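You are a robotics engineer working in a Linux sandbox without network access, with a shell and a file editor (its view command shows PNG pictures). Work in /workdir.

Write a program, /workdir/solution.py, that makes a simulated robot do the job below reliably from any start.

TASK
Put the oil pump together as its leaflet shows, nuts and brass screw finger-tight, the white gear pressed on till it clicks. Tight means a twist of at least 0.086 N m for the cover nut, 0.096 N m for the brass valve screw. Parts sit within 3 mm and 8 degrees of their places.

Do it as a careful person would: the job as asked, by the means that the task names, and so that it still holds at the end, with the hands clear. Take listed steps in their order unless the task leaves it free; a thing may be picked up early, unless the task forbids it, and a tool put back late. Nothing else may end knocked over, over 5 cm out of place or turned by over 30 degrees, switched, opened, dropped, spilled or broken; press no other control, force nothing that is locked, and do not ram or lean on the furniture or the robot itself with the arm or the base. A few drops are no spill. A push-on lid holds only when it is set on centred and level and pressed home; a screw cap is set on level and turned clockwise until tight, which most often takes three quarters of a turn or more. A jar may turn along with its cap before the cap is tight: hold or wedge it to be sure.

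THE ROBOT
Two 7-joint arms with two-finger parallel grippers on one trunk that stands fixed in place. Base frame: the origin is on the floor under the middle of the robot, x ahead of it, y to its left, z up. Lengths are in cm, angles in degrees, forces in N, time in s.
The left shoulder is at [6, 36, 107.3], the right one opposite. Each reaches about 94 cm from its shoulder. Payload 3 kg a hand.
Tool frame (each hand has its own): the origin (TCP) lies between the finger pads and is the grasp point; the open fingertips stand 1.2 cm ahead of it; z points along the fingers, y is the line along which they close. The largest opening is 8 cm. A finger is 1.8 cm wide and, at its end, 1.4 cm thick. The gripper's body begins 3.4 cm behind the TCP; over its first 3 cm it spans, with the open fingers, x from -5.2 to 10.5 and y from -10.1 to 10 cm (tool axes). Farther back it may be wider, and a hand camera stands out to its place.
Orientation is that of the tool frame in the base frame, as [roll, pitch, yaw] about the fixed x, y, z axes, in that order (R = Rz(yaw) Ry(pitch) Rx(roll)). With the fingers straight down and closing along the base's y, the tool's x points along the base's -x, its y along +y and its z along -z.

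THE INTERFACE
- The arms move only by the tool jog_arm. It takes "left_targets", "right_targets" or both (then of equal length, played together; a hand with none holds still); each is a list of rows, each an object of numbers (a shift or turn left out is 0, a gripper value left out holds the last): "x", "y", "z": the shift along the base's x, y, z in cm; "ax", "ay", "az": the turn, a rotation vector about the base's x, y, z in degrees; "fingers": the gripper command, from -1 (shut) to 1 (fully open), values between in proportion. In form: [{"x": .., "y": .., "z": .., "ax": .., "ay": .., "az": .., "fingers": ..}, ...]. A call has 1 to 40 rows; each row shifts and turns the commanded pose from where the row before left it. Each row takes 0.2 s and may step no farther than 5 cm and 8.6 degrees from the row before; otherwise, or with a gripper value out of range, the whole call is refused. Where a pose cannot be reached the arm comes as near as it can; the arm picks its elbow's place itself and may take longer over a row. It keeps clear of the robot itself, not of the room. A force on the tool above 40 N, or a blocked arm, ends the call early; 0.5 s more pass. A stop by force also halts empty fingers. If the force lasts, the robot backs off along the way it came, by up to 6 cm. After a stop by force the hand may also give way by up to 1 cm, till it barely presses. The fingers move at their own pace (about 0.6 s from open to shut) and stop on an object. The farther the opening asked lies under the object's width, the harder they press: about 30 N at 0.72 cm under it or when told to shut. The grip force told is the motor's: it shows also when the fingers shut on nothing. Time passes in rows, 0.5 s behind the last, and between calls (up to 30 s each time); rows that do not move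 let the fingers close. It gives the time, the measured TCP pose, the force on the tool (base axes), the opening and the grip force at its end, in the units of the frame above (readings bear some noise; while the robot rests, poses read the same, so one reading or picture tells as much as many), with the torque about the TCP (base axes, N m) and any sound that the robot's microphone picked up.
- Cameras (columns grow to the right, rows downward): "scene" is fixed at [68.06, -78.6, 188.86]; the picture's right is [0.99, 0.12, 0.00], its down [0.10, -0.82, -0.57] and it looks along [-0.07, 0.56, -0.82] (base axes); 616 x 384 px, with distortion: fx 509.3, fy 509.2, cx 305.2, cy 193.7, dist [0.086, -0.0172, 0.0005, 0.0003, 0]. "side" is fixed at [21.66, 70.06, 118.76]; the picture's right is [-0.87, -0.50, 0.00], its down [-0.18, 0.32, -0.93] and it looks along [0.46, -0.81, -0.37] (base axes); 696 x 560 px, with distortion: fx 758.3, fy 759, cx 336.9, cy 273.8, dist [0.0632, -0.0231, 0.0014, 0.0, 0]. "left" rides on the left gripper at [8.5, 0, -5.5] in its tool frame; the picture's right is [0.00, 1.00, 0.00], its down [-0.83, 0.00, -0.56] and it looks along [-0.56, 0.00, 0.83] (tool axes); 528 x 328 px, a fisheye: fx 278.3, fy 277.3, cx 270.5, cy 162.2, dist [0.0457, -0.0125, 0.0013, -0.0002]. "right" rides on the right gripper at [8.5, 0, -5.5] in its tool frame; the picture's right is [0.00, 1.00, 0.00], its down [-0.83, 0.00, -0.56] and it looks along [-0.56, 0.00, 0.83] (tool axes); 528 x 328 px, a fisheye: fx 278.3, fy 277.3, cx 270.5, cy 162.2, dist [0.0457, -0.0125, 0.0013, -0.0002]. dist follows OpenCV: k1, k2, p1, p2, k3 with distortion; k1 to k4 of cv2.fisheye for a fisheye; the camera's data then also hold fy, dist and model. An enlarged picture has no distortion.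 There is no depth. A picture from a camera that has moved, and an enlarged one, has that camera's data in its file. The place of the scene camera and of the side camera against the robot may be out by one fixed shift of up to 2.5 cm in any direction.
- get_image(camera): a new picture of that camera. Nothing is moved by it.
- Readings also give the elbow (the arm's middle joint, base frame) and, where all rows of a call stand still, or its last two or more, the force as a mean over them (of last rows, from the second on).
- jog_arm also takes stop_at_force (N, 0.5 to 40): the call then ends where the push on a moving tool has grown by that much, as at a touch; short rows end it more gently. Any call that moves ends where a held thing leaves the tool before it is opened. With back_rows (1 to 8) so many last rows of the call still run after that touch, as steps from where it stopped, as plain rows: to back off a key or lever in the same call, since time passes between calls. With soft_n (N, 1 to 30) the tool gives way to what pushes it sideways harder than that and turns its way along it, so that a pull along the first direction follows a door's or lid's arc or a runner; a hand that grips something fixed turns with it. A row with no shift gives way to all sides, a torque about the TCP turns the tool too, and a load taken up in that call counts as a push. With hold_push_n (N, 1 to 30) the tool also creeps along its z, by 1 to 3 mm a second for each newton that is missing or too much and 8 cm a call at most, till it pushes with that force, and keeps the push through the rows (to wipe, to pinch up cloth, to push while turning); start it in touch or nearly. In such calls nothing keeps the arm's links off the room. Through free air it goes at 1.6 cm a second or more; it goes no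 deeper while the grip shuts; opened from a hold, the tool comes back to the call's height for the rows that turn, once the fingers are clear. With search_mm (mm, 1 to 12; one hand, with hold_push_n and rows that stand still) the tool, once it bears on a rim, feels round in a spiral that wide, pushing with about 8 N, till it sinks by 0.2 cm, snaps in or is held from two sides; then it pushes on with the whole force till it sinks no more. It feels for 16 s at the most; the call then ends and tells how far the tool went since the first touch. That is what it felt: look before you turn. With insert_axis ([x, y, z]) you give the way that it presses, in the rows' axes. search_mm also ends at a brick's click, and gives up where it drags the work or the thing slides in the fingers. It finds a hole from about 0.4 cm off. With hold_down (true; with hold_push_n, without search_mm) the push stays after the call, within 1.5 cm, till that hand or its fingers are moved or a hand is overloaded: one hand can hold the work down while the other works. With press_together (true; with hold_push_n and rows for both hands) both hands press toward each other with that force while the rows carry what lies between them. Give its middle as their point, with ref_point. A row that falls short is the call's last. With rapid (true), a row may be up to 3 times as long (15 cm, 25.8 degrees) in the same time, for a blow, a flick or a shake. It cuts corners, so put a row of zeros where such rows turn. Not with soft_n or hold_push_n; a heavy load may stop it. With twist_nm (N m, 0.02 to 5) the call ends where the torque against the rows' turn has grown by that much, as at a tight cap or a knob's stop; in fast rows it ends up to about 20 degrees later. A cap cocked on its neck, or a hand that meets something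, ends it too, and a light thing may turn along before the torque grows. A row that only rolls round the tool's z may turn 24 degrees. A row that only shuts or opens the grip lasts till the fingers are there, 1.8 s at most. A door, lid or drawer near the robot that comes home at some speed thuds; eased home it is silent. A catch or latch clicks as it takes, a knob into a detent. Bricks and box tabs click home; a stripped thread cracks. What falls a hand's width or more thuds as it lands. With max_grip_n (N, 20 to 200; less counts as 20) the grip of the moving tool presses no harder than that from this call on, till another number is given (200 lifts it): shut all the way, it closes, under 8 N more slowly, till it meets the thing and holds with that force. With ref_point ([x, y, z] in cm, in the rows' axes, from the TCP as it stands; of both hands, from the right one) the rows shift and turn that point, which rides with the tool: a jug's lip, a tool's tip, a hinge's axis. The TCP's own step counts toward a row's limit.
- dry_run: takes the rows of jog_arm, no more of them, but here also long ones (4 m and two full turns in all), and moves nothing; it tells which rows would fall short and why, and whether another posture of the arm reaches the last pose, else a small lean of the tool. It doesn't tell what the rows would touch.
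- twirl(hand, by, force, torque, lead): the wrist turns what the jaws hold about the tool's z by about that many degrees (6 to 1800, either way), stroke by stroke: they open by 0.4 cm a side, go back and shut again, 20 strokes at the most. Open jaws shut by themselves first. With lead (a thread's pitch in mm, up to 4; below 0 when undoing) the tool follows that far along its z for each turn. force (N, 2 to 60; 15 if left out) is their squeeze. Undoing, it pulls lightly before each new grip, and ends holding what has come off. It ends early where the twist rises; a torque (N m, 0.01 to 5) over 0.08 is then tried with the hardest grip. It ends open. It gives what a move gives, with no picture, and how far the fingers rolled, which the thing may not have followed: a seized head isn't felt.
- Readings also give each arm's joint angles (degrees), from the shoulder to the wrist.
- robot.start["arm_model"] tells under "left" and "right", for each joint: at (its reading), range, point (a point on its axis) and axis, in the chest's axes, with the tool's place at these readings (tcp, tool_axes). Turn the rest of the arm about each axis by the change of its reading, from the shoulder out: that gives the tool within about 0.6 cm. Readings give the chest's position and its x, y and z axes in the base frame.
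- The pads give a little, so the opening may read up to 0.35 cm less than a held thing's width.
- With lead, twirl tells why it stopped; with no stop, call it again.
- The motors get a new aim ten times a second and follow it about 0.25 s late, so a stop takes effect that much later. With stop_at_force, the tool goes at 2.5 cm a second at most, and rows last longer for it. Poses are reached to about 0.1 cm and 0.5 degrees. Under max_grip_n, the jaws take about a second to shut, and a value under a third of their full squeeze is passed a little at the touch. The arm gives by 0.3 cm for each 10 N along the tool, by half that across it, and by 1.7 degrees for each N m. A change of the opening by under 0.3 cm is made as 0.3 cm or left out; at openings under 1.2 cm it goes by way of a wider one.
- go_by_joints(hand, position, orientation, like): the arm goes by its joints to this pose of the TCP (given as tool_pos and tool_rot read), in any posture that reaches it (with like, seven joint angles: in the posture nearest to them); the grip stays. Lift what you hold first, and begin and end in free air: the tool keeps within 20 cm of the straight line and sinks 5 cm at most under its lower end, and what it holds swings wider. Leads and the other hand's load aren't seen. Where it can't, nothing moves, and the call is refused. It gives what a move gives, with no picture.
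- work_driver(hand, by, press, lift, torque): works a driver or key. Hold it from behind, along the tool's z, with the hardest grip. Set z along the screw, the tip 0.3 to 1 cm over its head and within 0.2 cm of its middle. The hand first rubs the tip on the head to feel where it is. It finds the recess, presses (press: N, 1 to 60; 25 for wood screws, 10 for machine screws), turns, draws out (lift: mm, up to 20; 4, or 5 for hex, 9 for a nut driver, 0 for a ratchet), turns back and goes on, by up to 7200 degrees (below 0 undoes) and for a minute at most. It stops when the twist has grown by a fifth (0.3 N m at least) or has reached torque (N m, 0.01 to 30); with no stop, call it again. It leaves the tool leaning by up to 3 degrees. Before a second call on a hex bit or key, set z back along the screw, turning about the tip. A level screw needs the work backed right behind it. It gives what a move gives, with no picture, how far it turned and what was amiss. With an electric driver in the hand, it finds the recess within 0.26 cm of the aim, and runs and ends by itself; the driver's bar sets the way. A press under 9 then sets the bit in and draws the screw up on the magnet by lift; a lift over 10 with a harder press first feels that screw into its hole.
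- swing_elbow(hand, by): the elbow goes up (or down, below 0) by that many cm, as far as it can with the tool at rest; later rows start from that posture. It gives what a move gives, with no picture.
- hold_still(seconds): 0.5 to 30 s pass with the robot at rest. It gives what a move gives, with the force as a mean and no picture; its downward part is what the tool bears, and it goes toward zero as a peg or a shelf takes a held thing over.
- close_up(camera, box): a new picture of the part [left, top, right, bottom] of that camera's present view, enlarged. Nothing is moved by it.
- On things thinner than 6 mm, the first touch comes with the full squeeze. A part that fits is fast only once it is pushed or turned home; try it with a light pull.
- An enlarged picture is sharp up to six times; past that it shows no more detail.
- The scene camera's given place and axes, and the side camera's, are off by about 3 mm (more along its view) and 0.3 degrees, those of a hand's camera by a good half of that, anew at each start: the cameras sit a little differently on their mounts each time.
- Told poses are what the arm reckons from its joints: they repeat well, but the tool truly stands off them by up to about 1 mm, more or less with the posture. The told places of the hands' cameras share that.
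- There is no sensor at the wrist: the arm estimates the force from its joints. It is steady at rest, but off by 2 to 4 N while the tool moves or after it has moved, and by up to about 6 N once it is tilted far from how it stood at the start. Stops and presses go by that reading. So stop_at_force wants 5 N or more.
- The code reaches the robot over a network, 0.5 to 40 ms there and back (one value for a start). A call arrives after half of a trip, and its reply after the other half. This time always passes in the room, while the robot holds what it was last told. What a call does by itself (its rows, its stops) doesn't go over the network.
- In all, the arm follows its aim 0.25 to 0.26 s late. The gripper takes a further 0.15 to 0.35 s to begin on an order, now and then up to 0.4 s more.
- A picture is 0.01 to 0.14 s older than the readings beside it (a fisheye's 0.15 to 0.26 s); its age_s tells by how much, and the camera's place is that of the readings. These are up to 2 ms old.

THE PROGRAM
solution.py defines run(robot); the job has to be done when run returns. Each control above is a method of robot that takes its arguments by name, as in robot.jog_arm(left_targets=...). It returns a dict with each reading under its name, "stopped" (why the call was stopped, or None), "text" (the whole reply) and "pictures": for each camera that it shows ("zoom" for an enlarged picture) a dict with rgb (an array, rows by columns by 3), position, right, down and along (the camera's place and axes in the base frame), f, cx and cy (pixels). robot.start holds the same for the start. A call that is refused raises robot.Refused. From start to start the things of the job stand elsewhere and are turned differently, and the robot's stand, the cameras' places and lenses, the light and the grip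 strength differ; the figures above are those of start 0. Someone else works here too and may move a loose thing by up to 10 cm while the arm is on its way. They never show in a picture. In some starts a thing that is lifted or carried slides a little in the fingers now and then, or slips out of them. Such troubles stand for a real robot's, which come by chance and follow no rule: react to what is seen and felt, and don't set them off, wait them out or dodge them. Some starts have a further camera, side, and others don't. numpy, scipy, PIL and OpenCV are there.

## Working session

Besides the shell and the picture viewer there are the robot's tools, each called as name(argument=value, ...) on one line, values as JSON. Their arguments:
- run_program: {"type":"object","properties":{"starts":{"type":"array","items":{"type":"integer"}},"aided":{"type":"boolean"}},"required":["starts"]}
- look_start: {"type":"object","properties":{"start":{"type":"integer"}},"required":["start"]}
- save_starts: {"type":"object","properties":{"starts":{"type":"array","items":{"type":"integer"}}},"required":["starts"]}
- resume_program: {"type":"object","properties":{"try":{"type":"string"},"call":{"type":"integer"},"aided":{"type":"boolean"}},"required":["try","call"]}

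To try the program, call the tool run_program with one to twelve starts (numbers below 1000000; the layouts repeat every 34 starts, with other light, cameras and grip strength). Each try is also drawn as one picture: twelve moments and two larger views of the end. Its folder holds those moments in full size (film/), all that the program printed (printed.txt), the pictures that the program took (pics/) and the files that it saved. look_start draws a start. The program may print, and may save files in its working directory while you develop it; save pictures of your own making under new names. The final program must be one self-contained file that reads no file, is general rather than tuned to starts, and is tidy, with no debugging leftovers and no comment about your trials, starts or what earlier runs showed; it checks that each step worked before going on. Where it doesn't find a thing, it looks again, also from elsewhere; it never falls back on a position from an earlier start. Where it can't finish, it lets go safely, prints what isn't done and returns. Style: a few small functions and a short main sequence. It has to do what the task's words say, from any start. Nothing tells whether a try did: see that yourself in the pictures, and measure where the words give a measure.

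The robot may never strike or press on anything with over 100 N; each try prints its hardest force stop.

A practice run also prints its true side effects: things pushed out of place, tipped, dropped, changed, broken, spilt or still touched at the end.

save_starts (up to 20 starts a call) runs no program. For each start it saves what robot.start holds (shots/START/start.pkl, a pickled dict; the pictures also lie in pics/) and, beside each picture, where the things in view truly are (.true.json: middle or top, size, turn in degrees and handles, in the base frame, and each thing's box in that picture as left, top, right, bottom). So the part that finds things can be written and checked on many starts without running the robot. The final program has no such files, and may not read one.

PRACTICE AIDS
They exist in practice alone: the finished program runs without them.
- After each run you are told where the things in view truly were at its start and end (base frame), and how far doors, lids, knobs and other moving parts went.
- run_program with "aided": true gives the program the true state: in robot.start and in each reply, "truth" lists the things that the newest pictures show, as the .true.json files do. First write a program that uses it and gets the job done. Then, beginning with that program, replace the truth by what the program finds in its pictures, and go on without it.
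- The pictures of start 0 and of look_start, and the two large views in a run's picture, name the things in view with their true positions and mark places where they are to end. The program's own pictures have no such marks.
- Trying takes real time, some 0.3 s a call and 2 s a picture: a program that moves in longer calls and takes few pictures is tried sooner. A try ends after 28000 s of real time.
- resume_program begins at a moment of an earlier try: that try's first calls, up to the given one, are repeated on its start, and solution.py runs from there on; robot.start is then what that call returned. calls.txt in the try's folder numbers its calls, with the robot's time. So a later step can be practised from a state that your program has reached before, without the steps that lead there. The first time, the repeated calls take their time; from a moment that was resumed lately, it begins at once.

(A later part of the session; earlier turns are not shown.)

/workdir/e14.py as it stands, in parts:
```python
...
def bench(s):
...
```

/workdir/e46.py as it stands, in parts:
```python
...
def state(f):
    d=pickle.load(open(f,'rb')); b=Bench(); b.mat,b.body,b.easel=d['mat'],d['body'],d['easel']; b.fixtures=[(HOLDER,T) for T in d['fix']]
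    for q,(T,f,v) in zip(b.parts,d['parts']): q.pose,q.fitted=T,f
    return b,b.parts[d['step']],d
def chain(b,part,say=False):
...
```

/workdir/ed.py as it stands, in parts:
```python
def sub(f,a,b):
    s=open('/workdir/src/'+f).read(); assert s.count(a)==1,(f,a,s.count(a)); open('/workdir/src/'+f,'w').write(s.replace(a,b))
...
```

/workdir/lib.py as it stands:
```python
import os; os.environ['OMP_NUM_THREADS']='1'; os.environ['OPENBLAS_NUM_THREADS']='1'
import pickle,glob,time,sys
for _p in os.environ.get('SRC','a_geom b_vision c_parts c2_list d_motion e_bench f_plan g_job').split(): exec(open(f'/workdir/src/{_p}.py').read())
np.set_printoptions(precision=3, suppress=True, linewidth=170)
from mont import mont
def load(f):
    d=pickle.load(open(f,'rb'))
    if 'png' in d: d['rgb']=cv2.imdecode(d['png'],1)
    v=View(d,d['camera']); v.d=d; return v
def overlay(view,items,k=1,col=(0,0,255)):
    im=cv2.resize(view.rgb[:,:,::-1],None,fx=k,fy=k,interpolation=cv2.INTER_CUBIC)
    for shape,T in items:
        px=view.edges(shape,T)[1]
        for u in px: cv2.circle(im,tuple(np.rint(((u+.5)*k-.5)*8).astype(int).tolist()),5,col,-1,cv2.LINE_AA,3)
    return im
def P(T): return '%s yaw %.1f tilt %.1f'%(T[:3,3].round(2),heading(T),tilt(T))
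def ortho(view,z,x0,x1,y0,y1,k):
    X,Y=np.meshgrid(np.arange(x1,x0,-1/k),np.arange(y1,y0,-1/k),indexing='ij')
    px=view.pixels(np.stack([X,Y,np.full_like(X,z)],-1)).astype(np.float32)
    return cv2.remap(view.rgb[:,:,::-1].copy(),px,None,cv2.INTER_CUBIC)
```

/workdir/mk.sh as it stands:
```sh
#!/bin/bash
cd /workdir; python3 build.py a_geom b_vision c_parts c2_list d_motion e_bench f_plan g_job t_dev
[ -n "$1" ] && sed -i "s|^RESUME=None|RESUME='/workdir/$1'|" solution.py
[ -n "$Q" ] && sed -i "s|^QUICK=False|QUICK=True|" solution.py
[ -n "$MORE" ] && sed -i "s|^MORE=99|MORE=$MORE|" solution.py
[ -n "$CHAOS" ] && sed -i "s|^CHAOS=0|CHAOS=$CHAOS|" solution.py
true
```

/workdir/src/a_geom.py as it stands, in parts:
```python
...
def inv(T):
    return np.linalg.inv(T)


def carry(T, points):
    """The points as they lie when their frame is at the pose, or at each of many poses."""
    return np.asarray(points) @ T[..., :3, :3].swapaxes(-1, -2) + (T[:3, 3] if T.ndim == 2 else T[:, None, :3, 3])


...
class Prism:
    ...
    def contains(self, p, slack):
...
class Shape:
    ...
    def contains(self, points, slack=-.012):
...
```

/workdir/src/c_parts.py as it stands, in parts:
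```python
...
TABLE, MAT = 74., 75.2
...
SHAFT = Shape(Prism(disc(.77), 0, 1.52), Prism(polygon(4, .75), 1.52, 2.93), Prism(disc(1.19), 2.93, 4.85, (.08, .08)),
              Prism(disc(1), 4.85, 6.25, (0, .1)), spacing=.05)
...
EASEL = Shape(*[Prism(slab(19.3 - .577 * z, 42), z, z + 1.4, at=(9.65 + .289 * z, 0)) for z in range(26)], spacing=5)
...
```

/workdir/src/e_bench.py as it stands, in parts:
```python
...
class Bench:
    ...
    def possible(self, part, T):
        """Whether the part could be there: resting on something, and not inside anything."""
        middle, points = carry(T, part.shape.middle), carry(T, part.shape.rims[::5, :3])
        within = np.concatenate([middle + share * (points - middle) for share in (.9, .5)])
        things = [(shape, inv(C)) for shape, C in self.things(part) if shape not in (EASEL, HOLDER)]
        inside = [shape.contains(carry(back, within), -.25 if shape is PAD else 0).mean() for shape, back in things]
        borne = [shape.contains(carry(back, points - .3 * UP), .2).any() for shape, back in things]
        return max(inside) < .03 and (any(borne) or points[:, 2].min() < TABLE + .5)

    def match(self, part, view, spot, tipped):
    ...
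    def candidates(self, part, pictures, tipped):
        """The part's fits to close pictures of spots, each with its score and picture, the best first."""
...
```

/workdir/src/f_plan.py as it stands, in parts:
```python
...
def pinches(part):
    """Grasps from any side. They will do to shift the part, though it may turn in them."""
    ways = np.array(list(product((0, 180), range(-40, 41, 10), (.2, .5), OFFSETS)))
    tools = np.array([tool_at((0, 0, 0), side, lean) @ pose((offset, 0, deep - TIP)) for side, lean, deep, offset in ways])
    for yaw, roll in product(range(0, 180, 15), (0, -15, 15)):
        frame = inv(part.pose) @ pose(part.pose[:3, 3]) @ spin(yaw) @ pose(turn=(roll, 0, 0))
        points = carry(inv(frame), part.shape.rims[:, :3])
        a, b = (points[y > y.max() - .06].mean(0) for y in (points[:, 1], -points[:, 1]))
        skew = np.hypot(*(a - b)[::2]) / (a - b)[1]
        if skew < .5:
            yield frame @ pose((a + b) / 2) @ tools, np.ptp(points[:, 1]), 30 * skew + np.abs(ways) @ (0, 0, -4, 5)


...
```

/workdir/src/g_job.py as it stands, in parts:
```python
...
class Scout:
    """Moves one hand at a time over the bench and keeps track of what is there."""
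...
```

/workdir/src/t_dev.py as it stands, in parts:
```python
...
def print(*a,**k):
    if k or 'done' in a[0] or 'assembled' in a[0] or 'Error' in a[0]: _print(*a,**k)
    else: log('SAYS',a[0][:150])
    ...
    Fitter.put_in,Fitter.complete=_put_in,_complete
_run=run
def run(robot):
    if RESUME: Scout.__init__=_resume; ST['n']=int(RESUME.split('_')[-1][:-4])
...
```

```bash
cd /workdir; sed -n 1,250p src/g_job.py
```

```text
# ---------------------------------------------------------------- moving about the bench and looking for the parts

class Scout:
    """Moves one hand at a time over the bench and keeps track of what is there."""

    def __init__(self, robot):
        self.hands = [Hand(robot, side) for side in ('left', 'right')]
        self.hand, self.bench = self.hands[1], Bench()
        self.load = self.held = self.gripped = None    # the part in the hand, its pose there and its width
        self.tries, self.mishaps = 0, (Trouble, robot.Refused)
        for hand in self.hands:
            hand.fingers(8)
            hand.move(hand.home, step=4.5)
            hand.calibrate()

    def planner(self, part):
        return Planner(self.bench, part, self.hands, whim=self.tries)

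    def use(self, hand):
        if hand is not self.hand:
            self.travel(self.hand.home)
            self.hand = hand

    def travel(self, goal):
        """Goes up, across and down, no higher than it takes to clear everything."""
        hand = self.hand
        path = np.array([hand.pose] + glide(hand.pose, goal, 2))
        if self.bench.mat is not None:
            points = [PALM, finger_points(hand.width)]
            if self.load:
                points.append(carry(self.held, self.load.shape.rims[::5, :3]))
            gaps = Relief(self.bench.things(self.load)).gap(carry(path, np.concatenate(points)), 12)
            z = np.maximum(path[:, 2, 3], maximum_filter1d(path[:, 2, 3] + 1.2 - gaps, 3))
            path[:, 2, 3] = np.minimum(np.maximum.accumulate(z), np.maximum.accumulate(z[::-1])[::-1])
        if apart(path[0], hand.pose) > .1:
            hand.go(path[0], step=1.5)
        hand.go(*path[1:], *[goal] * bool(apart(path[-1], goal) > .1))
        hand.raise_elbow()
        if apart(hand.pose, goal) > .5:
            raise Trouble(f'the {hand.side} hand falls short of its goal')

    def approach(self, part, tools, width, above=0, costs=0):
        """Brings a hand, opened for this width, above the handiest of these poses near the part. Gives that pose."""
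        costs = costs + self.planner(part).effort(tools, width) + [[2 * (hand is not self.hand)] for hand in self.hands]
        h, k = np.unravel_index(costs.argmin(), costs.shape)
        if np.isinf(costs[h, k]):
            raise Trouble(f'there is no way to get at the {part.name}')
        self.use(self.hands[h])
        self.hand.fingers(width + PLAY)
        self.travel(raised(tools[k], above))
        return tools[k]

    def look(self, point, radius, *left_out):
        return self.hand.look(point, radius, self.bench.things(self.load, *left_out))

    def scan(self, aside, back=0):
        """A picture of a stretch of the bench from above its front edge, and the point in its middle."""
        tool, middle = viewpoint(carry(self.bench.mat, (back - 11, aside, 25))), carry(self.bench.mat, (2, aside, 0))
        self.use(max(self.hands, key=lambda hand: hand.spare(tool)))
        self.hand.fingers(8)
        self.travel(pose((min(self.hand.spare(tool) - 2, 0) * 1.3, 0, 0)) @ tool)
        return self.look(middle, 18), middle

    def overview(self):
        """Finds the mat, the pump's body and the leaflet, first from afar and then from close by."""
        for y in (-6, 10, -22, 2):
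            self.travel(viewpoint((40, y, 113), 0, 8))
            if self.bench.locate(self.hand.look((72, y, MAT), 45)):
                self.bench.adjust(self.scan(0)[0])
                return self.bench.find_body([self.look(self.bench.body[:3, 3], 10)], coarse=.5)
        raise Trouble('the mat, the pump body or the leaflet is not in sight')

    def survey(self):
        """Looks for all loose parts anew, from other places for each try and again if one is missing."""
        bench = self.bench
        loose = sorted((part for part in bench.parts if not part.fitted), key=lambda part: -part.shape.size)
        for part in loose:
            part.pose = None
            if part.shape is SHAFT:
                bench.fixtures = []
        for attempt in (self.tries, self.tries + 1):
            back, aside = ((0, 0), (5, 4), (-5, -5), (9, -3))[attempt % 4]
            pictures = []
            for y in (-10, -30, 10, 30):
                view, middle = self.scan(aside + y, back)
                span = middle[1] + np.array((-30 if y == -30 else -12, 30 if y == 30 else 12))
                pictures += [(self.look(spot, 6), spot) for spot in bench.spots(view, middle, span, attempt > 0)]
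            self.identify(loose, pictures)
            if all(part.pose is not None for part in loose):
                break

    def identify(self, loose, pictures):
        """Finds the loose parts. The plain plunger resembles a piece of almost anything, so it comes last."""
        for plain, tipped, part in product((False, True), (False, True), loose):
            if part.pose is None and (part.shape is PLUNGER) == plain:
                fits, least = self.bench.candidates(part, pictures, tipped), .36 if tipped else .55
                if tipped:
                    fits = sorted(fits + self.bench.candidates(part, pictures, False)[:1], key=lambda fit: -fit[0])
                for score, T, view in fits[:5]:
                    if tipped:
                        score, T, view = self.second_look(part, T, view)
                    if score > least:
                        least, part.pose, part.view = score, T, view
                    if least > .55:
                        break
                if part.shape is SHAFT and part.pose is not None and tilt(part.pose) < 15:
                    self.bench.fixtures = [(HOLDER, part.pose)]

    def second_look(self, part, T, first):
        """Checks a doubtful fit from close by and from another side."""
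        middle = carry(T, part.shape.middle)
        tools = np.array([tool_at(middle + (0, 0, up), yaw, lean)
                          for yaw, lean, up in product(range(-90, 91, 15), (-10, 0, 10, 20), (7, 12))])
        alike = unit(carry(tools, CAMERA[:3, 3:].T)[:, 0] - middle) @ unit(first.eye - middle)
        try:
            self.approach(part, tools, 7, costs=20 * np.abs(alike - .88) + (tools[:, 2, 3] - middle[2]) / 2)
        except Trouble:
            return 0, T, first
        view = self.look(middle, 3 + part.shape.size / 2, part)
        guesses = [pose(further * unit(middle - first.eye)) @ T for further in (0, -.6, .6, -1.2, 1.2)]
        anew = self.bench.match(part, view, underside(part.shape, T), True)[1]
        T = best_fit(part.shape, guesses + [anew] * (anew is not None), [first, view], LOOSE, .2)[1]
        return min(agreement(part.shape, T, v) for v in (first, view)) * self.bench.possible(part, T), T, view

    def inspect(self, part):
        """Finds the part again from where the hand is now; tells whether it lies as was thought."""
        old, shape = part.pose, part.shape
        view, spot = self.look(carry(old, shape.middle), 2.5 + shape.size / 2, part), underside(shape, old)
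        self.bench.adjust(view)
        fits = [self.bench.match(part, view, spot, False)]
        T = best_fit(shape, [old], [v for v in (part.view, view) if v], LOOSE if tilt(old) > 5 else FLAT, .2)[1]
        fits.append(((agreement(shape, T, view) + .15 * bool(part.view)) * self.bench.possible(part, T), T))
        if max(score for score, _ in fits) < .5:
            fits.append(self.bench.match(part, view, spot, True))
        score, T = max(fits, key=lambda fit: fit[0])
        if score > .45 and shape is SHAFT and abs(askew := wrap(heading(T) - heading(self.bench.mat), 90)) < 12:
            T = T @ spin(-askew)    # its holder has it square to the mat; its mirror flats show little
        part.pose, part.view = part.alike(T, old) if score > .45 else None, view
        if part.pose is None:
            raise Trouble(f'the {part.name} is not where it was')
        return apart(old, part.pose) < .8


# ---------------------------------------------------------------- handling the parts

class Fitter(Scout):
    def take(self, part):
        """Picks the part up, and gives the plan that the grasp was chosen for."""
        for _ in range(4):
            plan = self.planner(part).fetch()
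            self.use(plan.hand)
            self.hand.fingers(plan.width + PLAY)
            self.travel(hover(part.pose @ plan.grasp, 4))
            if self.inspect(part) and self.planner(part).allows(plan):
                self.grasp(part, plan)
                return plan
        raise Trouble(f'the {part.name} does not stay where it is')

    def grasp(self, part, plan):
        hand, shape, tool = self.hand, part.shape, part.pose @ plan.grasp
        hand.go(hover(tool, 3), step=1)
        touched = not hand.move(tool, step=.4, stop_at_force=8) or hand.pose[2, 3] > tool[2, 3] + .12
        if touched:
            hand.go(raised(hand.pose, .1), free=False)
        if hand.pose[2, 3] > tool[2, 3] + .45:
            raise Trouble(f'something is in the way of the {part.name}')
        view = self.look(carry(part.pose, shape.middle), 1.5 + shape.size / 2, part)
        rocking = .3 if tilt(part.pose) < 5 else 3
        T = best_fit(shape, [part.pose], [part.view, view], (.2, .2, .15, rocking, rocking, 3))[1]
        if best_fit(shape, [T], [view], (.05, .05, .05, 1, 1, 1), .05)[0] < .4:
            raise Trouble(f'the {part.name} is not between the fingers')
        tool = T @ plan.grasp
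        hand.settle(raised(tool, touched * max(hand.pose[2, 3] - tool[2, 3], 0)), .1)
        self.close(hand, part, T, plan.width)
        hand.go(raised(hand.pose, 2.5), step=1)

    def close(self, hand, part, T, width):
        """Shuts the fingers on the part, which is at that pose."""
        hand.fingers(0, max_grip_n=part.grip)
        if not .68 * width < hand.width < width + .25:
            raise Trouble(f'the fingers did not close on the {part.name} as they should')
        self.hand, self.load, self.held, self.gripped = hand, part, inv(hand.pose) @ T, hand.width
        part.pose, part.view = T, None

    def let_go(self):
        """Opens the fingers a little and rises clear."""
        self.load = None
        self.hand.go(raised(self.hand.pose, 3), step=1, opening=self.hand.width + PLAY)

    def lower(self, level):
        """Goes straight down to that level, and on after a touch while that gets it further. Gives what is left."""
        hand = self.hand
        for _ in range(5):
            before = hand.pose[2, 3]
            if hand.move(raised(hand.pose, level - before), step=.12, stop_at_force=6) or before - hand.pose[2, 3] < .06:
                break
        return hand.pose[2, 3] - level

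    def stir(self):
        """Goes round a small circle with a light push, to get off a rim."""
        pushed = raised(self.hand.pose, -.15)
        self.hand.move(pushed, *[pose((*.12 * ray, 0)) @ pushed for ray in RAYS[::45]], pushed, stop_at_force=15)

    def set_down(self, goal):
        part, hand = self.load, self.hand
        self.travel(raised(goal, 1.5) @ inv(self.held))
        self.lower(hand.pose[2, 3] - 1.5)
        T = hand.pose @ self.held
        upright = (abs(T[2, 2]) if part.two_way else T[2, 2]) > .7
        part.pose = pose((*carry(T, part.shape.middle)[:2], MAT), (0, 0, heading(T))) if upright else T
        self.let_go()

    def hand_over(self, part):
        """Passes a part that is held from below to the other hand, the two facing each other. Gives a place for it."""
        giver, (hold, width) = self.hand, part.holds[0]
        taker = next(hand for hand in self.hands if hand is not giver)
        meeting = pose((self.bench.mat[0, 3] - 5, 0, MAT + 20), (-90 * giver.sign, 0, 0)) @ DOWN
        grasp = max((grip(hold + .15, yaw, 0) for yaw in range(0, 360, 15)), key=lambda G: (meeting @ self.held @ G)[2, 0])
        goal = self.planner(part).put_away(taker, grasp, width)
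        self.travel(meeting)
        T = giver.pose @ self.held
        try:
            taker.go(T @ raised(grasp, 12), T @ raised(grasp, 2), opening=width + 2 * PLAY)
            taker.move(T @ grasp, step=.3, stop_at_force=8)
            self.close(taker, part, T, width)
            part.pose = goal
        finally:
            idle = taker if self.hand is giver else giver
            idle.go(idle.pose @ pose((0, 0, -12)), idle.home, opening=idle.width + 2 * PLAY)
            idle.raise_elbow()
        return goal

    def watch(self, earlier=()):
        """Sees how the part sits in the hand, and where the body is below it."""
        shape, hand, slack = self.load.shape, self.hand, (.15, .15, .01, 3, 1, 1)
        view = self.look((carry(self.bench.body, (*self.load.seat[:2], self.load.mouth)) + hand.pose[:3, 3]) / 2, 5.5)
        fits = [best_fit(shape, [hand.pose @ self.held], [view], slack, .15, view.camera)]
        was, now = carry(hand.pose @ self.held, shape.middle), carry(fits[0][1], shape.middle)
        upward = UP - unit(now - view.eye) * unit(now - view.eye)[2]
        slide = (now - was) @ upward / max(upward @ upward, .1)
        if abs(slide) > .13:    # a shift in the picture may be a slide up or down in the fingers
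            slid = pose(view.point(view.pixels(now), was[2] + slide) - now) @ fits[0][1]
            fits.append(best_fit(shape, [slid], [view], slack, .05, view.camera))
        score, T = max(fits, key=lambda fit: fit[0])
        if score < .35:
            raise Trouble(f'the {self.load.name} has slipped')
        self.held = inv(hand.pose) @ T
        view.covers.append((shape, T))
```

```bash
cd /workdir; sed -n 250,500p src/g_job.py
```

```text
        view.covers.append((shape, T))
        self.bench.find_body([view, *earlier])
        return view

    def put_in(self, part, seat):
        """Lines the part up over its place by sight and lowers it in."""
        hand, bench = self.hand, self.bench

        def tool(height):
            return bench.body @ raised(seat, part.mouth + height - part.seat[2]) @ inv(self.held)

        for aside in (0, .1, -.1):
            self.travel(tool(3.5))
            above = [self.watch()]
            for height in (1.7, .6):
                hand.go(tool(height), step=.4, stop_at_force=8)
                self.watch(above)
            hand.settle(pose(carry(spin(heading(hand.pose @ DOWN)), (aside, 0, 0))) @ tool(.25), .035)
            beyond = 0 if part.two_way else .3
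            level = tool(part.entered - part.mouth - beyond)[2, 3]
            if self.lower(level) < beyond + .2:
                return
            self.stir()
            if self.lower(level) < beyond + .2:
                return
            hand.go(raised(hand.pose, 2), step=.5)
        raise Trouble(f'the {part.name} does not go in')

    def press(self, part):
        """Pushes the part on, a little more each time, till it clicks."""
        hand = self.hand
        for _ in range(14):
            stopped = not hand.move(raised(hand.aim, -.15), free=False)
            part.clicked = 'snap' in str(hand.reply.get('heard'))
            if stopped or part.clicked:
                break
        hand.move(hand.pose, free=False)
        if not part.clicked:
            raise Trouble(f'the {part.name} does not click')

    def turn(self, part, angle, **options):
        """Turns the nut or screw clockwise along its thread."""
        hand, body = self.hand, self.bench.body
        sunk = raised(part.pose, -min(part.pitch * angle / 360, part.pose[2, 3] - part.seat[2])) @ spin(-angle)
        hand.go(body @ sunk @ inv(body @ part.pose) @ hand.aim, free=False, max_grip_n=part.grip, **options)
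        part.pose = sunk
        if hand.width < .75 * part.holds[0][1]:
            raise Trouble(f'the {part.name} is not between the fingers')

    def resists(self, part, angle):
        """Grips the flats and turns by small steps. Tells whether the part is so tight that it spreads the jaws,
        which takes a twist of about 0.14 N m."""
        hand = self.hand
        hand.fingers(0, max_grip_n=part.grip)
        flats = hand.width
        if flats >= part.holds[0][1]:
            part.pose = part.pose @ spin(17)    # the jaws met its corners
            return False
        for step in np.diff(np.r_[0:angle - 5:20, angle]):
            before = part.pose
            self.turn(part, step)
            if hand.width > flats + .08:
                part.pose = before
                return True
        return False

    def measure(self, part, earlier=()):
        """Sees where the body is and how the part sits in it. Gives the picture and whether the part shows in it."""
        bench = self.bench
        view = self.look(carry(bench.place(part), part.shape.middle), 5)
        bench.find_body([view, *earlier], part)
        covers, view.covers = view.covers, view.covers[:1] + bench.things(part)
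        guesses = [bench.body @ raised(part.pose, z - part.pose[2, 3]) @ spin(turned)
                   for z in (part.pose[2, 3], part.seat[2]) for turned in ((0, 20, -20) if part.pitch else (0,))]
        slack = (.03, .03, .3, .3, .3, 8) if part.pitch else (.07, .07, .3, 1, 1, 8)
        fits = [refine(part.shape, T, [view], slack) for T in guesses]
        score, T = max(((agreement(part.shape, T, view), inv(bench.body) @ T) for T in fits), key=lambda fit: fit[0])
        view.covers = covers
        if score > .45:
            part.pose = pose((*part.seat[:2], T[2, 3])) @ spin(heading(T))
        return view, score > .45

    def draw_near(self, screw):
        """Slides the pump a little way toward the robot by its valve, unless a hand can stand upright over that."""
        bench, valve = self.bench, pose(carry(self.bench.body, (*VALVE, 0)))
        upright = valve @ tool_at((0, 0, TOWER + 2), 0)
        nearest = max(self.hands, key=lambda hand: hand.spare(upright))
        shift = (bench.first + 3.5 * unit(nearest.shoulder - bench.first) - bench.body[:3, 3]) * (1, 1, 0)
        if nearest.spare(upright) < 1 < np.linalg.norm(shift):
            tools = valve @ np.array([grip(TOWER - 1.3, *way) for way in product(range(-90, 91, 5), range(0, 36, 5))])
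            tool = self.approach(screw, tools, 2.75, 4)
            self.hand.go(tool, step=.4, stop_at_force=8)
            self.hand.fingers(0, max_grip_n=200)
            self.hand.go(pose(shift) @ self.hand.pose, step=.25)
            self.let_go()
            self.overview()

    def tighten(self, part):
        """Turns the nut or screw on, stroke by stroke, till it has twice been found tight."""
        hand, grasp, first, last = self.planner(part).strokes()
        opening, tight = part.holds[0][1] + PLAY, 0

        def yaw():
            return first - (first - heading(self.bench.place(part)) - 30) % 60

        def start():
            return pose(self.bench.place(part)[:3, 3]) @ spin(yaw()) @ grasp

        def far():
            return part.pose[2, 3] > part.seat[2] + .08

        self.use(hand)
        hand.fingers(opening)
        self.travel(raised(start(), 4))
        above = self.measure(part)[0]
        hand.go(raised(start(), 1.5), step=1)
        if not self.measure(part, [above])[1]:
            return
        hand.go(raised(start(), 1.2), start(), step=.3, stop_at_force=8)
        for _ in range(22):
            hand.settle(start(), .05)
            if not far():
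                tight += self.resists(part, yaw() - last)
                if tight == 2:
                    return self.let_go()
                hand.go(start(), free=False, opening=opening)
            for _ in range(400 // (first - last)):
                if far():
                    self.turn(part, yaw() - last, opening=0)
                    hand.go(start(), free=False, opening=opening)
            self.measure(part)
        raise Trouble(f'the {part.name} does not get tight')

    def peer(self, part):
        """Looks down the valve's bore. Tells whether the plunger covers its black floor, or the blue spring is in it."""
        bench = self.bench
        eye = carry(bench.body, (*VALVE, 19))
        self.approach(part, np.array([viewpoint(eye, *way) for way in product(range(-150, 151, 15), (-15, -25))]), 3)
        view = self.look(carry(bench.body, (*VALVE, TOWER)), 5)
        bench.find_body([view], part)
        rings = np.array([np.c_[radius * RAYS + VALVE, np.full(360, z)] for radius, z in ((.2, 3.2), (.53, 5.1), (.95, TOWER))])
        floor, wall, top = np.median(view.sample(view.rgb, carry(bench.body, rings)), 1) + 1
        return wall[2] / top[2] > 1.25 * wall[0] / top[0] if part.shape is SPRING else floor.sum() > .12 * top.sum()

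    def confirm(self, part):
        """Looks, if need be from several sides, whether the part is in its place."""
        if part.sinks:
            return self.peer(part)
        above = self.bench.place(part)[:3, 3] + (0, 0, 8)
        for yaw in (0, -60, 60):
            with suppress(Trouble):
                ways = product((yaw, yaw - 15, yaw + 15), range(-10, 41, 10))
                self.approach(part, np.array([tool_at(above, *way) for way in ways]), 3)
                part.view, seen = self.measure(part)
                if seen:
                    return True
        return False

    def check(self, part):
        """Sees that the part is down on its seat."""
        seen = not part.sinks and self.measure(part)[1]
        if not ((seen or self.confirm(part)) and part.down):
            raise Trouble(f'the {part.name} is not down on its seat')
        part.pose[2, 3] = part.seat[2]

    def fetch(self, part):
        """Takes the part up so that it can go in, if need be by way of the mat. Gives its pose at the seat."""
        for _ in range(5):
            plan = self.take(part)
            if plan.direct:
                return plan.goal
            self.set_down(self.hand_over(part) if plan.goal is None else plan.goal)
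        raise Trouble(f'the {part.name} can not be taken so that it goes in')

    def fit(self, part):
        """One try at a step of the leaflet."""
        if part.pose is None:
            raise Trouble(f'the {part.name} is not in sight')
        if not part.fitted:
            seat = self.fetch(part)
            self.put_in(part, seat)
            if part.shape is GEAR:
                self.press(part)
            part.pose, part.fitted = raised(seat, part.entered - part.seat[2]), True
            if part.pitch:
                self.turn(part, 30)
            self.let_go()
        if part.shape is SCREW:
            self.draw_near(part)
        if part.pitch:
            self.tighten(part)
        self.check(part)

    def release(self):
        """Puts back what the hand still carries, and lets go. What it lost over its place may have fallen in."""
        hand, part = self.hand, self.load
        hand.rest()
        if part and not part.fitted:
            if hand.width > .7 * self.gripped:
                hand.go(raised(hand.pose, 3), step=.5)
                return self.set_down(part.pose)
            T = inv(self.bench.body) @ hand.pose @ self.held
            if np.hypot(*T[:2, 3] - part.seat[:2]) < 2:
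                part.pose, part.fitted = pose((*part.seat[:2], part.entered)) @ spin(heading(T)), True
        self.let_go()

    def recover(self, part):
        """Gets ready for a try, trusting nothing that was seen before."""
        if self.tries:
            self.release()
        self.overview()
        if not (part.fitted and self.confirm(part)):
            part.fitted = False
            self.survey()
        elif not part.down and not part.pitch:
            part.pose, part.fitted = self.bench.place(part), False    # it has to come off again

    def complete(self, part):
        """Does a step of the leaflet, with new tries after any trouble; tells whether it is done."""
        for self.tries in range(10):
            try:
                if self.tries or part.pose is None:
                    self.recover(part)
                self.fit(part)
                return True
            except self.mishaps as trouble:
                print(f'{part.name}: {trouble}')
        return False

    def withdraw(self):
        for act in (self.release, lambda: self.travel(self.hand.home)):
            try:
                act()
            except self.mishaps as trouble:
                print(trouble)


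def run(robot):
    fitter = Fitter(robot)
    undone = list(fitter.bench.parts)
    while undone and fitter.complete(undone[0]):
        undone.pop(0)
    fitter.withdraw()
    print('Not done: ' + ', '.join(part.name for part in undone) if undone else 'The oil pump is assembled.')
```

```bash
cd /workdir; grep -h "is not where it was" runs/0{2,3}*/log.txt 2>/dev/null | grep TROUBLE | sed 's/.*TROUBLE in//' | sort | uniq -c; python3 - <<'E'
import json,glob
f=sorted(glob.glob('shots/*/*scene*.true.json')+glob.glob('shots/*/pics/*scene*.true.json'))[0]
d=json.load(open(f)); print(f); 
for t in (d if isinstance(d,list) else d.get('things',d)): print(str(t)[:200])
E
cat e48.py; cat e47.py; cat ed.py build.py
```

```text
      1  draw_near the pump body is not where it was
      2  inspect the cover nut is not where it was
      2  inspect the drive gear is not where it was
      8  inspect the inner rotor is not where it was
      3  inspect the outer rotor is not where it was
      3  inspect the shaft is not where it was
      1  inspect the valve screw is not where it was
      1  measure the pump body is not where it was
      7  peer the pump body is not where it was
      1  watch the pump body is not where it was
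shots/0/pics/000_scene.true.json
{'name': 'outer rotor', 'centre': [62.7, -18.0, 75.9], 'size': [4.2, 4.2, 1.4], 'yaw': -109.0, 'tilt': 0, 'foot_top_z': [75.2, 76.6], 'box': [302, 239, 319, 256]}
{'name': 'inner rotor', 'centre': [74.9, 28.8, 74.7], 'size': [2.8, 2.8, 1.4], 'yaw': -81.0, 'tilt': 0, 'foot_top_z': [74.0, 75.4], 'box': [364, 112, 374, 122]}
{'name': 'pump shaft', 'centre': [77.0, 21.5, 78.3], 'size': [1.2, 1.2, 6.2], 'yaw': -90.0, 'tilt': 0, 'foot_top_z': [75.2, 81.4], 'box': [374, 120, 379, 134]}
{'name': 'pump cover', 'centre': [74.5, -23.8, 76.0], 'size': [5.5, 9.3, 1.7], 'yaw': 123.0, 'tilt': 0, 'foot_top_z': [75.2, 76.9], 'box': [339, 264, 374, 286]}
{'name': 'relief plunger', 'centre': [76.7, 6.2, 76.1], 'size': [1.2, 1.2, 1.8], 'yaw': -119.0, 'tilt': 0, 'foot_top_z': [75.2, 77.0], 'box': [369, 171, 374, 178]}
{'name': 'blue relief spring', 'centre': [77.8, 14.0, 76.1], 'size': [1.2, 1.2, 1.9], 'yaw': 37.0, 'tilt': 0, 'foot_top_z': [75.2, 77.1], 'box': [374, 149, 379, 157]}
{'name': 'cover nut', 'centre': [66.6, -9.0, 75.7], 'size': [1.7, 1.7, 1.1], 'yaw': 40.0, 'tilt': 0, 'foot_top_z': [75.2, 76.3], 'box': [326, 215, 333, 223]}
{'name': 'cover nut', 'centre': [83.7, -35.7, 74.8], 'size': [1.7, 1.7, 1.1], 'yaw': 64.0, 'tilt': 102, 'foot_top_z': [73.8, 75.7], 'box': [389, 325, 397, 333]}
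{'name': 'white drive gear', 'centre': [63.2, -32.1, 75.9], 'size': [5.0, 5.0, 1.4], 'yaw': -116.0, 'tilt': 0, 'foot_top_z': [75.2, 76.6], 'box': [295, 291, 317, 313]}
{'name': 'brass valve screw', 'centre': [65.6, 12.1, 76.1], 'size': [2.2, 1.9, 1.9], 'yaw': -55.0, 'tilt': 0, 'foot_top_z': [75.2, 77.1], 'box': [329, 149, 337, 158]}
{'name': 'oil pump body', 'centre': [75.7, -5.0, 78.2], 'size': [14.6, 11.2, 6.1], 'yaw': -90.0, 'tilt': 0, 'foot_top_z': [75.2, 81.3], 'box': [342, 184, 388, 236]}
{'name': 'oil pump leaflet', 'centre': [93.1, -5.0, 87.3], 'size': [42.0, 19.3, 26.5], 'yaw': -90.0, 'tilt': 0, 'foot_top_z': [74.0, 100.5], 'box': [393, 90, 493, 301]}
exec(open("e46.py").read().split("if __name__")[0])
for f in ('runs/037_start201/state_1388.pkl','runs/037_start200/state_2532.pkl','runs/037_start210/state_1576.pkl'):
    b,part,d=state(f); T=inv(b.body)@part.pose; print(f,part.name,'mid',carry(T,part.shape.middle).round(2),'axis',T[:3,2].round(2),'others',[(q.name[:9],carry(inv(b.body),q.pose[:3,3]).round(1).tolist()) for q in b.parts if not q.fitted and q.pose is not None and q is not part and np.linalg.norm(q.pose[:2,3]-part.pose[:2,3])<8], 'easel',carry(inv(b.easel),carry(part.pose,part.shape.middle)).round(1))
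    p=Planner(b,part,HS); p.margin=3
    for tools,w,c in pinches(part):
        t=part.pose@tools; a=p.relief.gap(carry(t,finger_points(w)),1); bb=p.relief.gap(carry(t,PALM),3)
        k=np.minimum(a-.1,bb-.17).argmax()
        if np.minimum(a-.1,bb-.17)[k]>-.35: print('   y',t[0,:3,1].round(2),'w%.2f c%.0f'%(w,c.min()),'finger %.2f palm %.2f'%(a[k],bb[k]),'best finger %.2f'%a.max())
exec(open("e46.py").read().split("if __name__")[0])
rng=np.random.default_rng(int(sys.argv[1])); res=collections.defaultdict(list)
fs=[f for f in glob.glob('runs/03[123]_*/state_*.pkl')]
t0=time.time()
while time.time()-t0<float(sys.argv[2]):
    b,part,d=state(fs[rng.integers(len(fs))])
    if part.fitted or part.pose is None: continue
    u=rng.uniform(0,.9); xy=part.pose[:2,3]*(1-u)+b.body[:2,3]*u+rng.normal(0,3,2)
    kinds={'outer rotor':[0],'inner rotor':[0],'shaft':[92],'cover':[180],'cover nut':[102,180],'drive gear':[180],'relief plunger':[90],'relief spring':[90],'valve screw':[90,180]}[part.name]
    k=kinds[rng.integers(len(kinds))]
    R=spin(rng.uniform(0,360))@pose(turn=(0,k,0))@spin(0 if k in(90,102) else rng.uniform(0,360))
    T=pose((*xy,0))@R@pose(-part.shape.middle); rel=Relief(b.things(part)); h=rel.height(carry(T,part.shape.rims[:,:3]))
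    if np.ptp(h)>.1 or h.max()>MAT+1.5: continue
    part.pose=drop(part,T,h.max()); at=carry(inv(b.body),part.pose[:3,3]); ax=part.pose[:2,2]
    c=chain(b,part); res[part.name,k].append(c[-1]=='direct')
    if c[-1]!='direct' or len(c)>3: print(part.name,k,'at',at.round(1),'axis',ax.round(1),'body',b.body[:2,3].round(0),c,flush=True)
for k,v in sorted(res.items()): print(k,sum(v),len(v))
def sub(f,a,b):
    s=open('/workdir/src/'+f).read(); assert s.count(a)==1,(f,a,s.count(a)); open('/workdir/src/'+f,'w').write(s.replace(a,b))
def between(f,a,b,new):
    s=open('/workdir/src/'+f).read(); i=s.index(a); j=s.index(b,i+1) if b else len(s); open('/workdir/src/'+f,'w').write(s[:i]+new+s[j:])
import sys
parts=sys.argv[1:]
open('/workdir/solution.py','w').write(''.join(open(f'/workdir/src/{p}.py').read() for p in parts))
compile(open('/workdir/solution.py').read(),'solution.py','exec')
```

```bash
cd /workdir; for f in $(grep -l "inspect the shaft is not where" runs/0{2,3}*/log.txt); do echo $f; grep -E "found shaft|inspect the shaft is not|DROP shaft" $f | cut -c1-150 | head -8; done; cat e46.py | head -30
```

```text
runs/023_start5/log.txt
#75 t95 r224   found shaft [56.84 -5.73 73.99] h83.6 t0.3 0.59
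#122 t172 r275     TROUBLE in inspect the shaft is not where it was
#189 t263 r399   found shaft [71.93 11.47 75.21] h88.2 t0.4 0.67
runs/025_start18/log.txt
#77 t89 r294   found shaft [81.96 11.5  75.2 ] h1.6 t0.1 0.58
#179 t275 r469   found shaft [81.94 11.55 75.21] h85.0 t0.3 0.66
#244 t393 r606   found shaft [81.97 11.51 75.21] h92.1 t0.1 0.60
#335 t558 r856   found shaft [81.95 11.51 75.22] h2.9 t0.4 0.68
#357 t596 r881     TROUBLE in inspect the shaft is not where it was
#423 t684 r1004   found shaft [81.95 11.54 75.21] h1.7 t0.3 0.67
#426 t696 r1011     TROUBLE in inspect the shaft is not where it was
#486 t796 r1135   found shaft [81.92 11.51 75.21] h92.8 t0.2 0.62
exec(open("lib.py").read())
import re,collections
class H(Hand):
    def __init__(s,side): s.side=side; s.sign=1 if side=='left' else -1; s.shoulder=np.array((6,36*s.sign,107.3))
HS=[H('left'),H('right')]
def state(f):
    d=pickle.load(open(f,'rb')); b=Bench(); b.mat,b.body,b.easel=d['mat'],d['body'],d['easel']; b.fixtures=[(HOLDER,T) for T in d['fix']]
    for q,(T,f,v) in zip(b.parts,d['parts']): q.pose,q.fitted=T,f
    return b,b.parts[d['step']],d
def chain(b,part,say=False):
    out=[]
    for _ in range(5):
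        p=Planner(b,part,HS); t=time.time()
        try: pl=p.fetch()
        except Trouble: return out+['FAIL']
        if say: print('  %.1f'%pl.cost,pl.hand.side,pl.direct,'w%.2f'%pl.width,P(part.pose@pl.grasp@DOWN),'m',p.margin,'%.1fs'%(time.time()-t),pl.goal is not None and P(pl.goal))
        if pl.direct: return out+['direct']
        if pl.goal is None:
            other=HS[1-HS.index(pl.hand)]; g=p.put_away(other,grip(part.holds[0][0]+.15,90,0),part.holds[0][1]); out.append('over')
            if g is None: return out+['FAILPUT']
        else: g=pl.goal; out.append('t%.0f'%tilt(g))
        m=carry(g,part.shape.middle)
        if g[2,2]>.7 or part.two_way and g[2,2]<-.7: part.pose=pose((*m[:2],MAT),(0,0,heading(g)))
        else:
            ax=g[:3,2]; want=180 if g[2,2]<-.7 else REST.get(part.name,90); k=unit(np.cross(UP,ax)) if np.hypot(*ax[:2])>1e-6 else np.zeros(3)
            part.pose=drop(part,pose(m,k*(want-tilt(g)))@pose(-m)@g,MAT)
    return out+['LOOP']
REST={'cover nut':102,'valve screw':90}
def drop(part,T,z): return raised(T,z-carry(T,part.shape.rims[:,:3])[:,2].min())
if __name__=='__main__':
```

```bash
cd /workdir; cp -r src src_old7; python3 - <<'E'
from ed import *
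sub('g_job.py',"""            part.pose = None
            if part.shape is SHAFT:
                bench.fixtures = []
""","""            part.pose = None
""")
sub('g_job.py',"""                fits, least = self.bench.candidates(part, pictures, tipped), .36 if tipped else .55
                if tipped:
""","""                fits, least = self.bench.candidates(part, pictures, tipped), .55
                if tipped:
                    least = .28 if part.tint else .36
""")
sub('e_bench.py',"""        return max(inside) < .03 and (any(borne) or points[:, 2].min() < TABLE + .5)
""","""        if max(inside) > .03 or EASEL.contains(carry(inv(self.easel), [middle]), -.2)[0]:
            return False
        return any(borne) or abs(points[:, 2].min() - TABLE) < .5
""")
sub('f_plan.py',"product(range(0, 180, 15), (0, -15, 15))","product(range(0, 180, 15), (0, -8, 8, -16, 16))")
sub('f_plan.py',"y > y.max() - .06","y > y.max() - .15")
sub('f_plan.py',"if skew < .5:","if skew < .6:")
sub('g_job.py',"for self.tries in range(10):","for self.tries in range(8):")
E
python3 e48.py; python3 - <<'E'
exec(open("/workdir/e46.py").read().split("if __name__")[0])
for f in ('runs/037_start201/state_1388.pkl','runs/037_start200/state_2532.pkl','runs/037_start210/state_1576.pkl'):
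    b,part,d=state(f); print(chain(b,part,True))
E
```

```text
runs/037_start201/state_1388.pkl cover nut mid [-0.95  7.44  0.79] axis [-0.91 -0.37 -0.18] others [('valve scr', [-4.6, 13.0, -0.1])] easel [-9.2  7.6  2. ]
   y [-0.25  0.93 -0.28] w1.70 c-2 finger -0.16 palm -0.07 best finger -0.12
   y [-0.48  0.83 -0.28] w1.71 c-1 finger -0.15 palm 1.32 best finger -0.11
   y [-0.68  0.68 -0.28] w1.85 c4 finger -0.16 palm -0.02 best finger -0.14
   y [-0.83  0.48 -0.28] w1.86 c-1 finger -0.19 palm 0.46 best finger -0.17
   y [-0.96  0.26 -0.14] w1.78 c6 finger -0.22 palm 0.48 best finger -0.08
   y [-0.93  0.25 -0.28] w1.77 c6 finger -0.09 palm 0.44 best finger -0.06
   y [-1.  0.  0.] w1.62 c12 finger 0.58 palm 0.99 best finger 0.60
   y [-0.99  0.   -0.14] w1.59 c13 finger 0.26 palm 0.97 best finger 0.28
   y [-0.99  0.    0.14] w1.67 c10 finger 0.18 palm 0.68 best finger 0.21
   y [-0.96  0.   -0.28] w1.59 c13 finger -0.07 palm 0.00 best finger -0.05
   y [-0.97 -0.26  0.  ] w1.42 c15 finger 0.12 palm 1.77 best finger 0.12
   y [-0.96 -0.26  0.14] w1.56 c14 finger 0.15 palm 1.12 best finger 0.15
   y [-0.93 -0.25  0.28] w1.67 c11 finger -0.25 palm 0.09 best finger -0.15
   y [-0.83 -0.48  0.28] w1.66 c11 finger -0.17 palm 0.93 best finger -0.15
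runs/037_start200/state_2532.pkl cover nut mid [-2.33 -3.84  1.99] axis [ 0.99  0.17 -0.04] others [] easel [-10.   -2.8   3.2]
   y [-0.5   0.86  0.14] w1.76 c4 finger -0.21 palm 1.22 best finger -0.21
runs/037_start210/state_1576.pkl cover nut mid [  7.44 -22.15   0.46] axis [-0.01  1.   -0.09] others [] easel [ -0.5 -18.1   1.6]
   y [-0.  1.  0.] w1.24 c0 finger 0.01 palm 0.95 best finger 0.31
   y [-0.26  0.97  0.  ] w1.45 c15 finger -0.11 palm 0.01 best finger -0.05
  52.3 left False w1.62 [69.8   3.77 76.65] yaw -90.0 tilt 0.0 m 7 2.5s [64.01 17.16 76.06] yaw -154.3 tilt 98.8
  19.5 left False w1.70 [63.21 16.82 76.77] yaw 23.5 tilt 42.0 m 7 2.0s [63.82 16.94 75.66] yaw -177.8 tilt 35.0
  7.2 left True w1.30 [63.41 16.99 76.75] yaw -27.8 tilt 5.0 m 7 0.7s [3.6  0.   4.91] yaw -140.0 tilt 0.0
['t99', 't35', 'direct']
['FAIL']
['FAIL']
```

```bash
cd /workdir; python3 - <<'E'
from ed import *
sub('g_job.py',"self.tries, self.mishaps = 0, (Trouble, robot.Refused)","self.tries, self.mishaps = 0, (Trouble, robot.Refused, ValueError, cv2.error)")
sub('t_dev.py',"_run=run\n","""TWICE=False
if TWICE:
    _sv=Scout.survey
    def _survey(s):
        _sv(s)
        if not ST.get('twice'): ST['twice']=1; _sv(s)
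    Scout.survey=_survey
_run=run
""")
E
echo '[ -n "$TWICE" ] && sed -i "s|^TWICE=False|TWICE=True|" solution.py; true' >> mk.sh; TWICE=1 ./mk.sh; grep -nE "^(TWICE|QUICK|CHAOS|RESUME)=" solution.py
```

```text
1501:RESUME=None
1593:QUICK=False
1604:CHAOS=0
1621:TWICE=True
```

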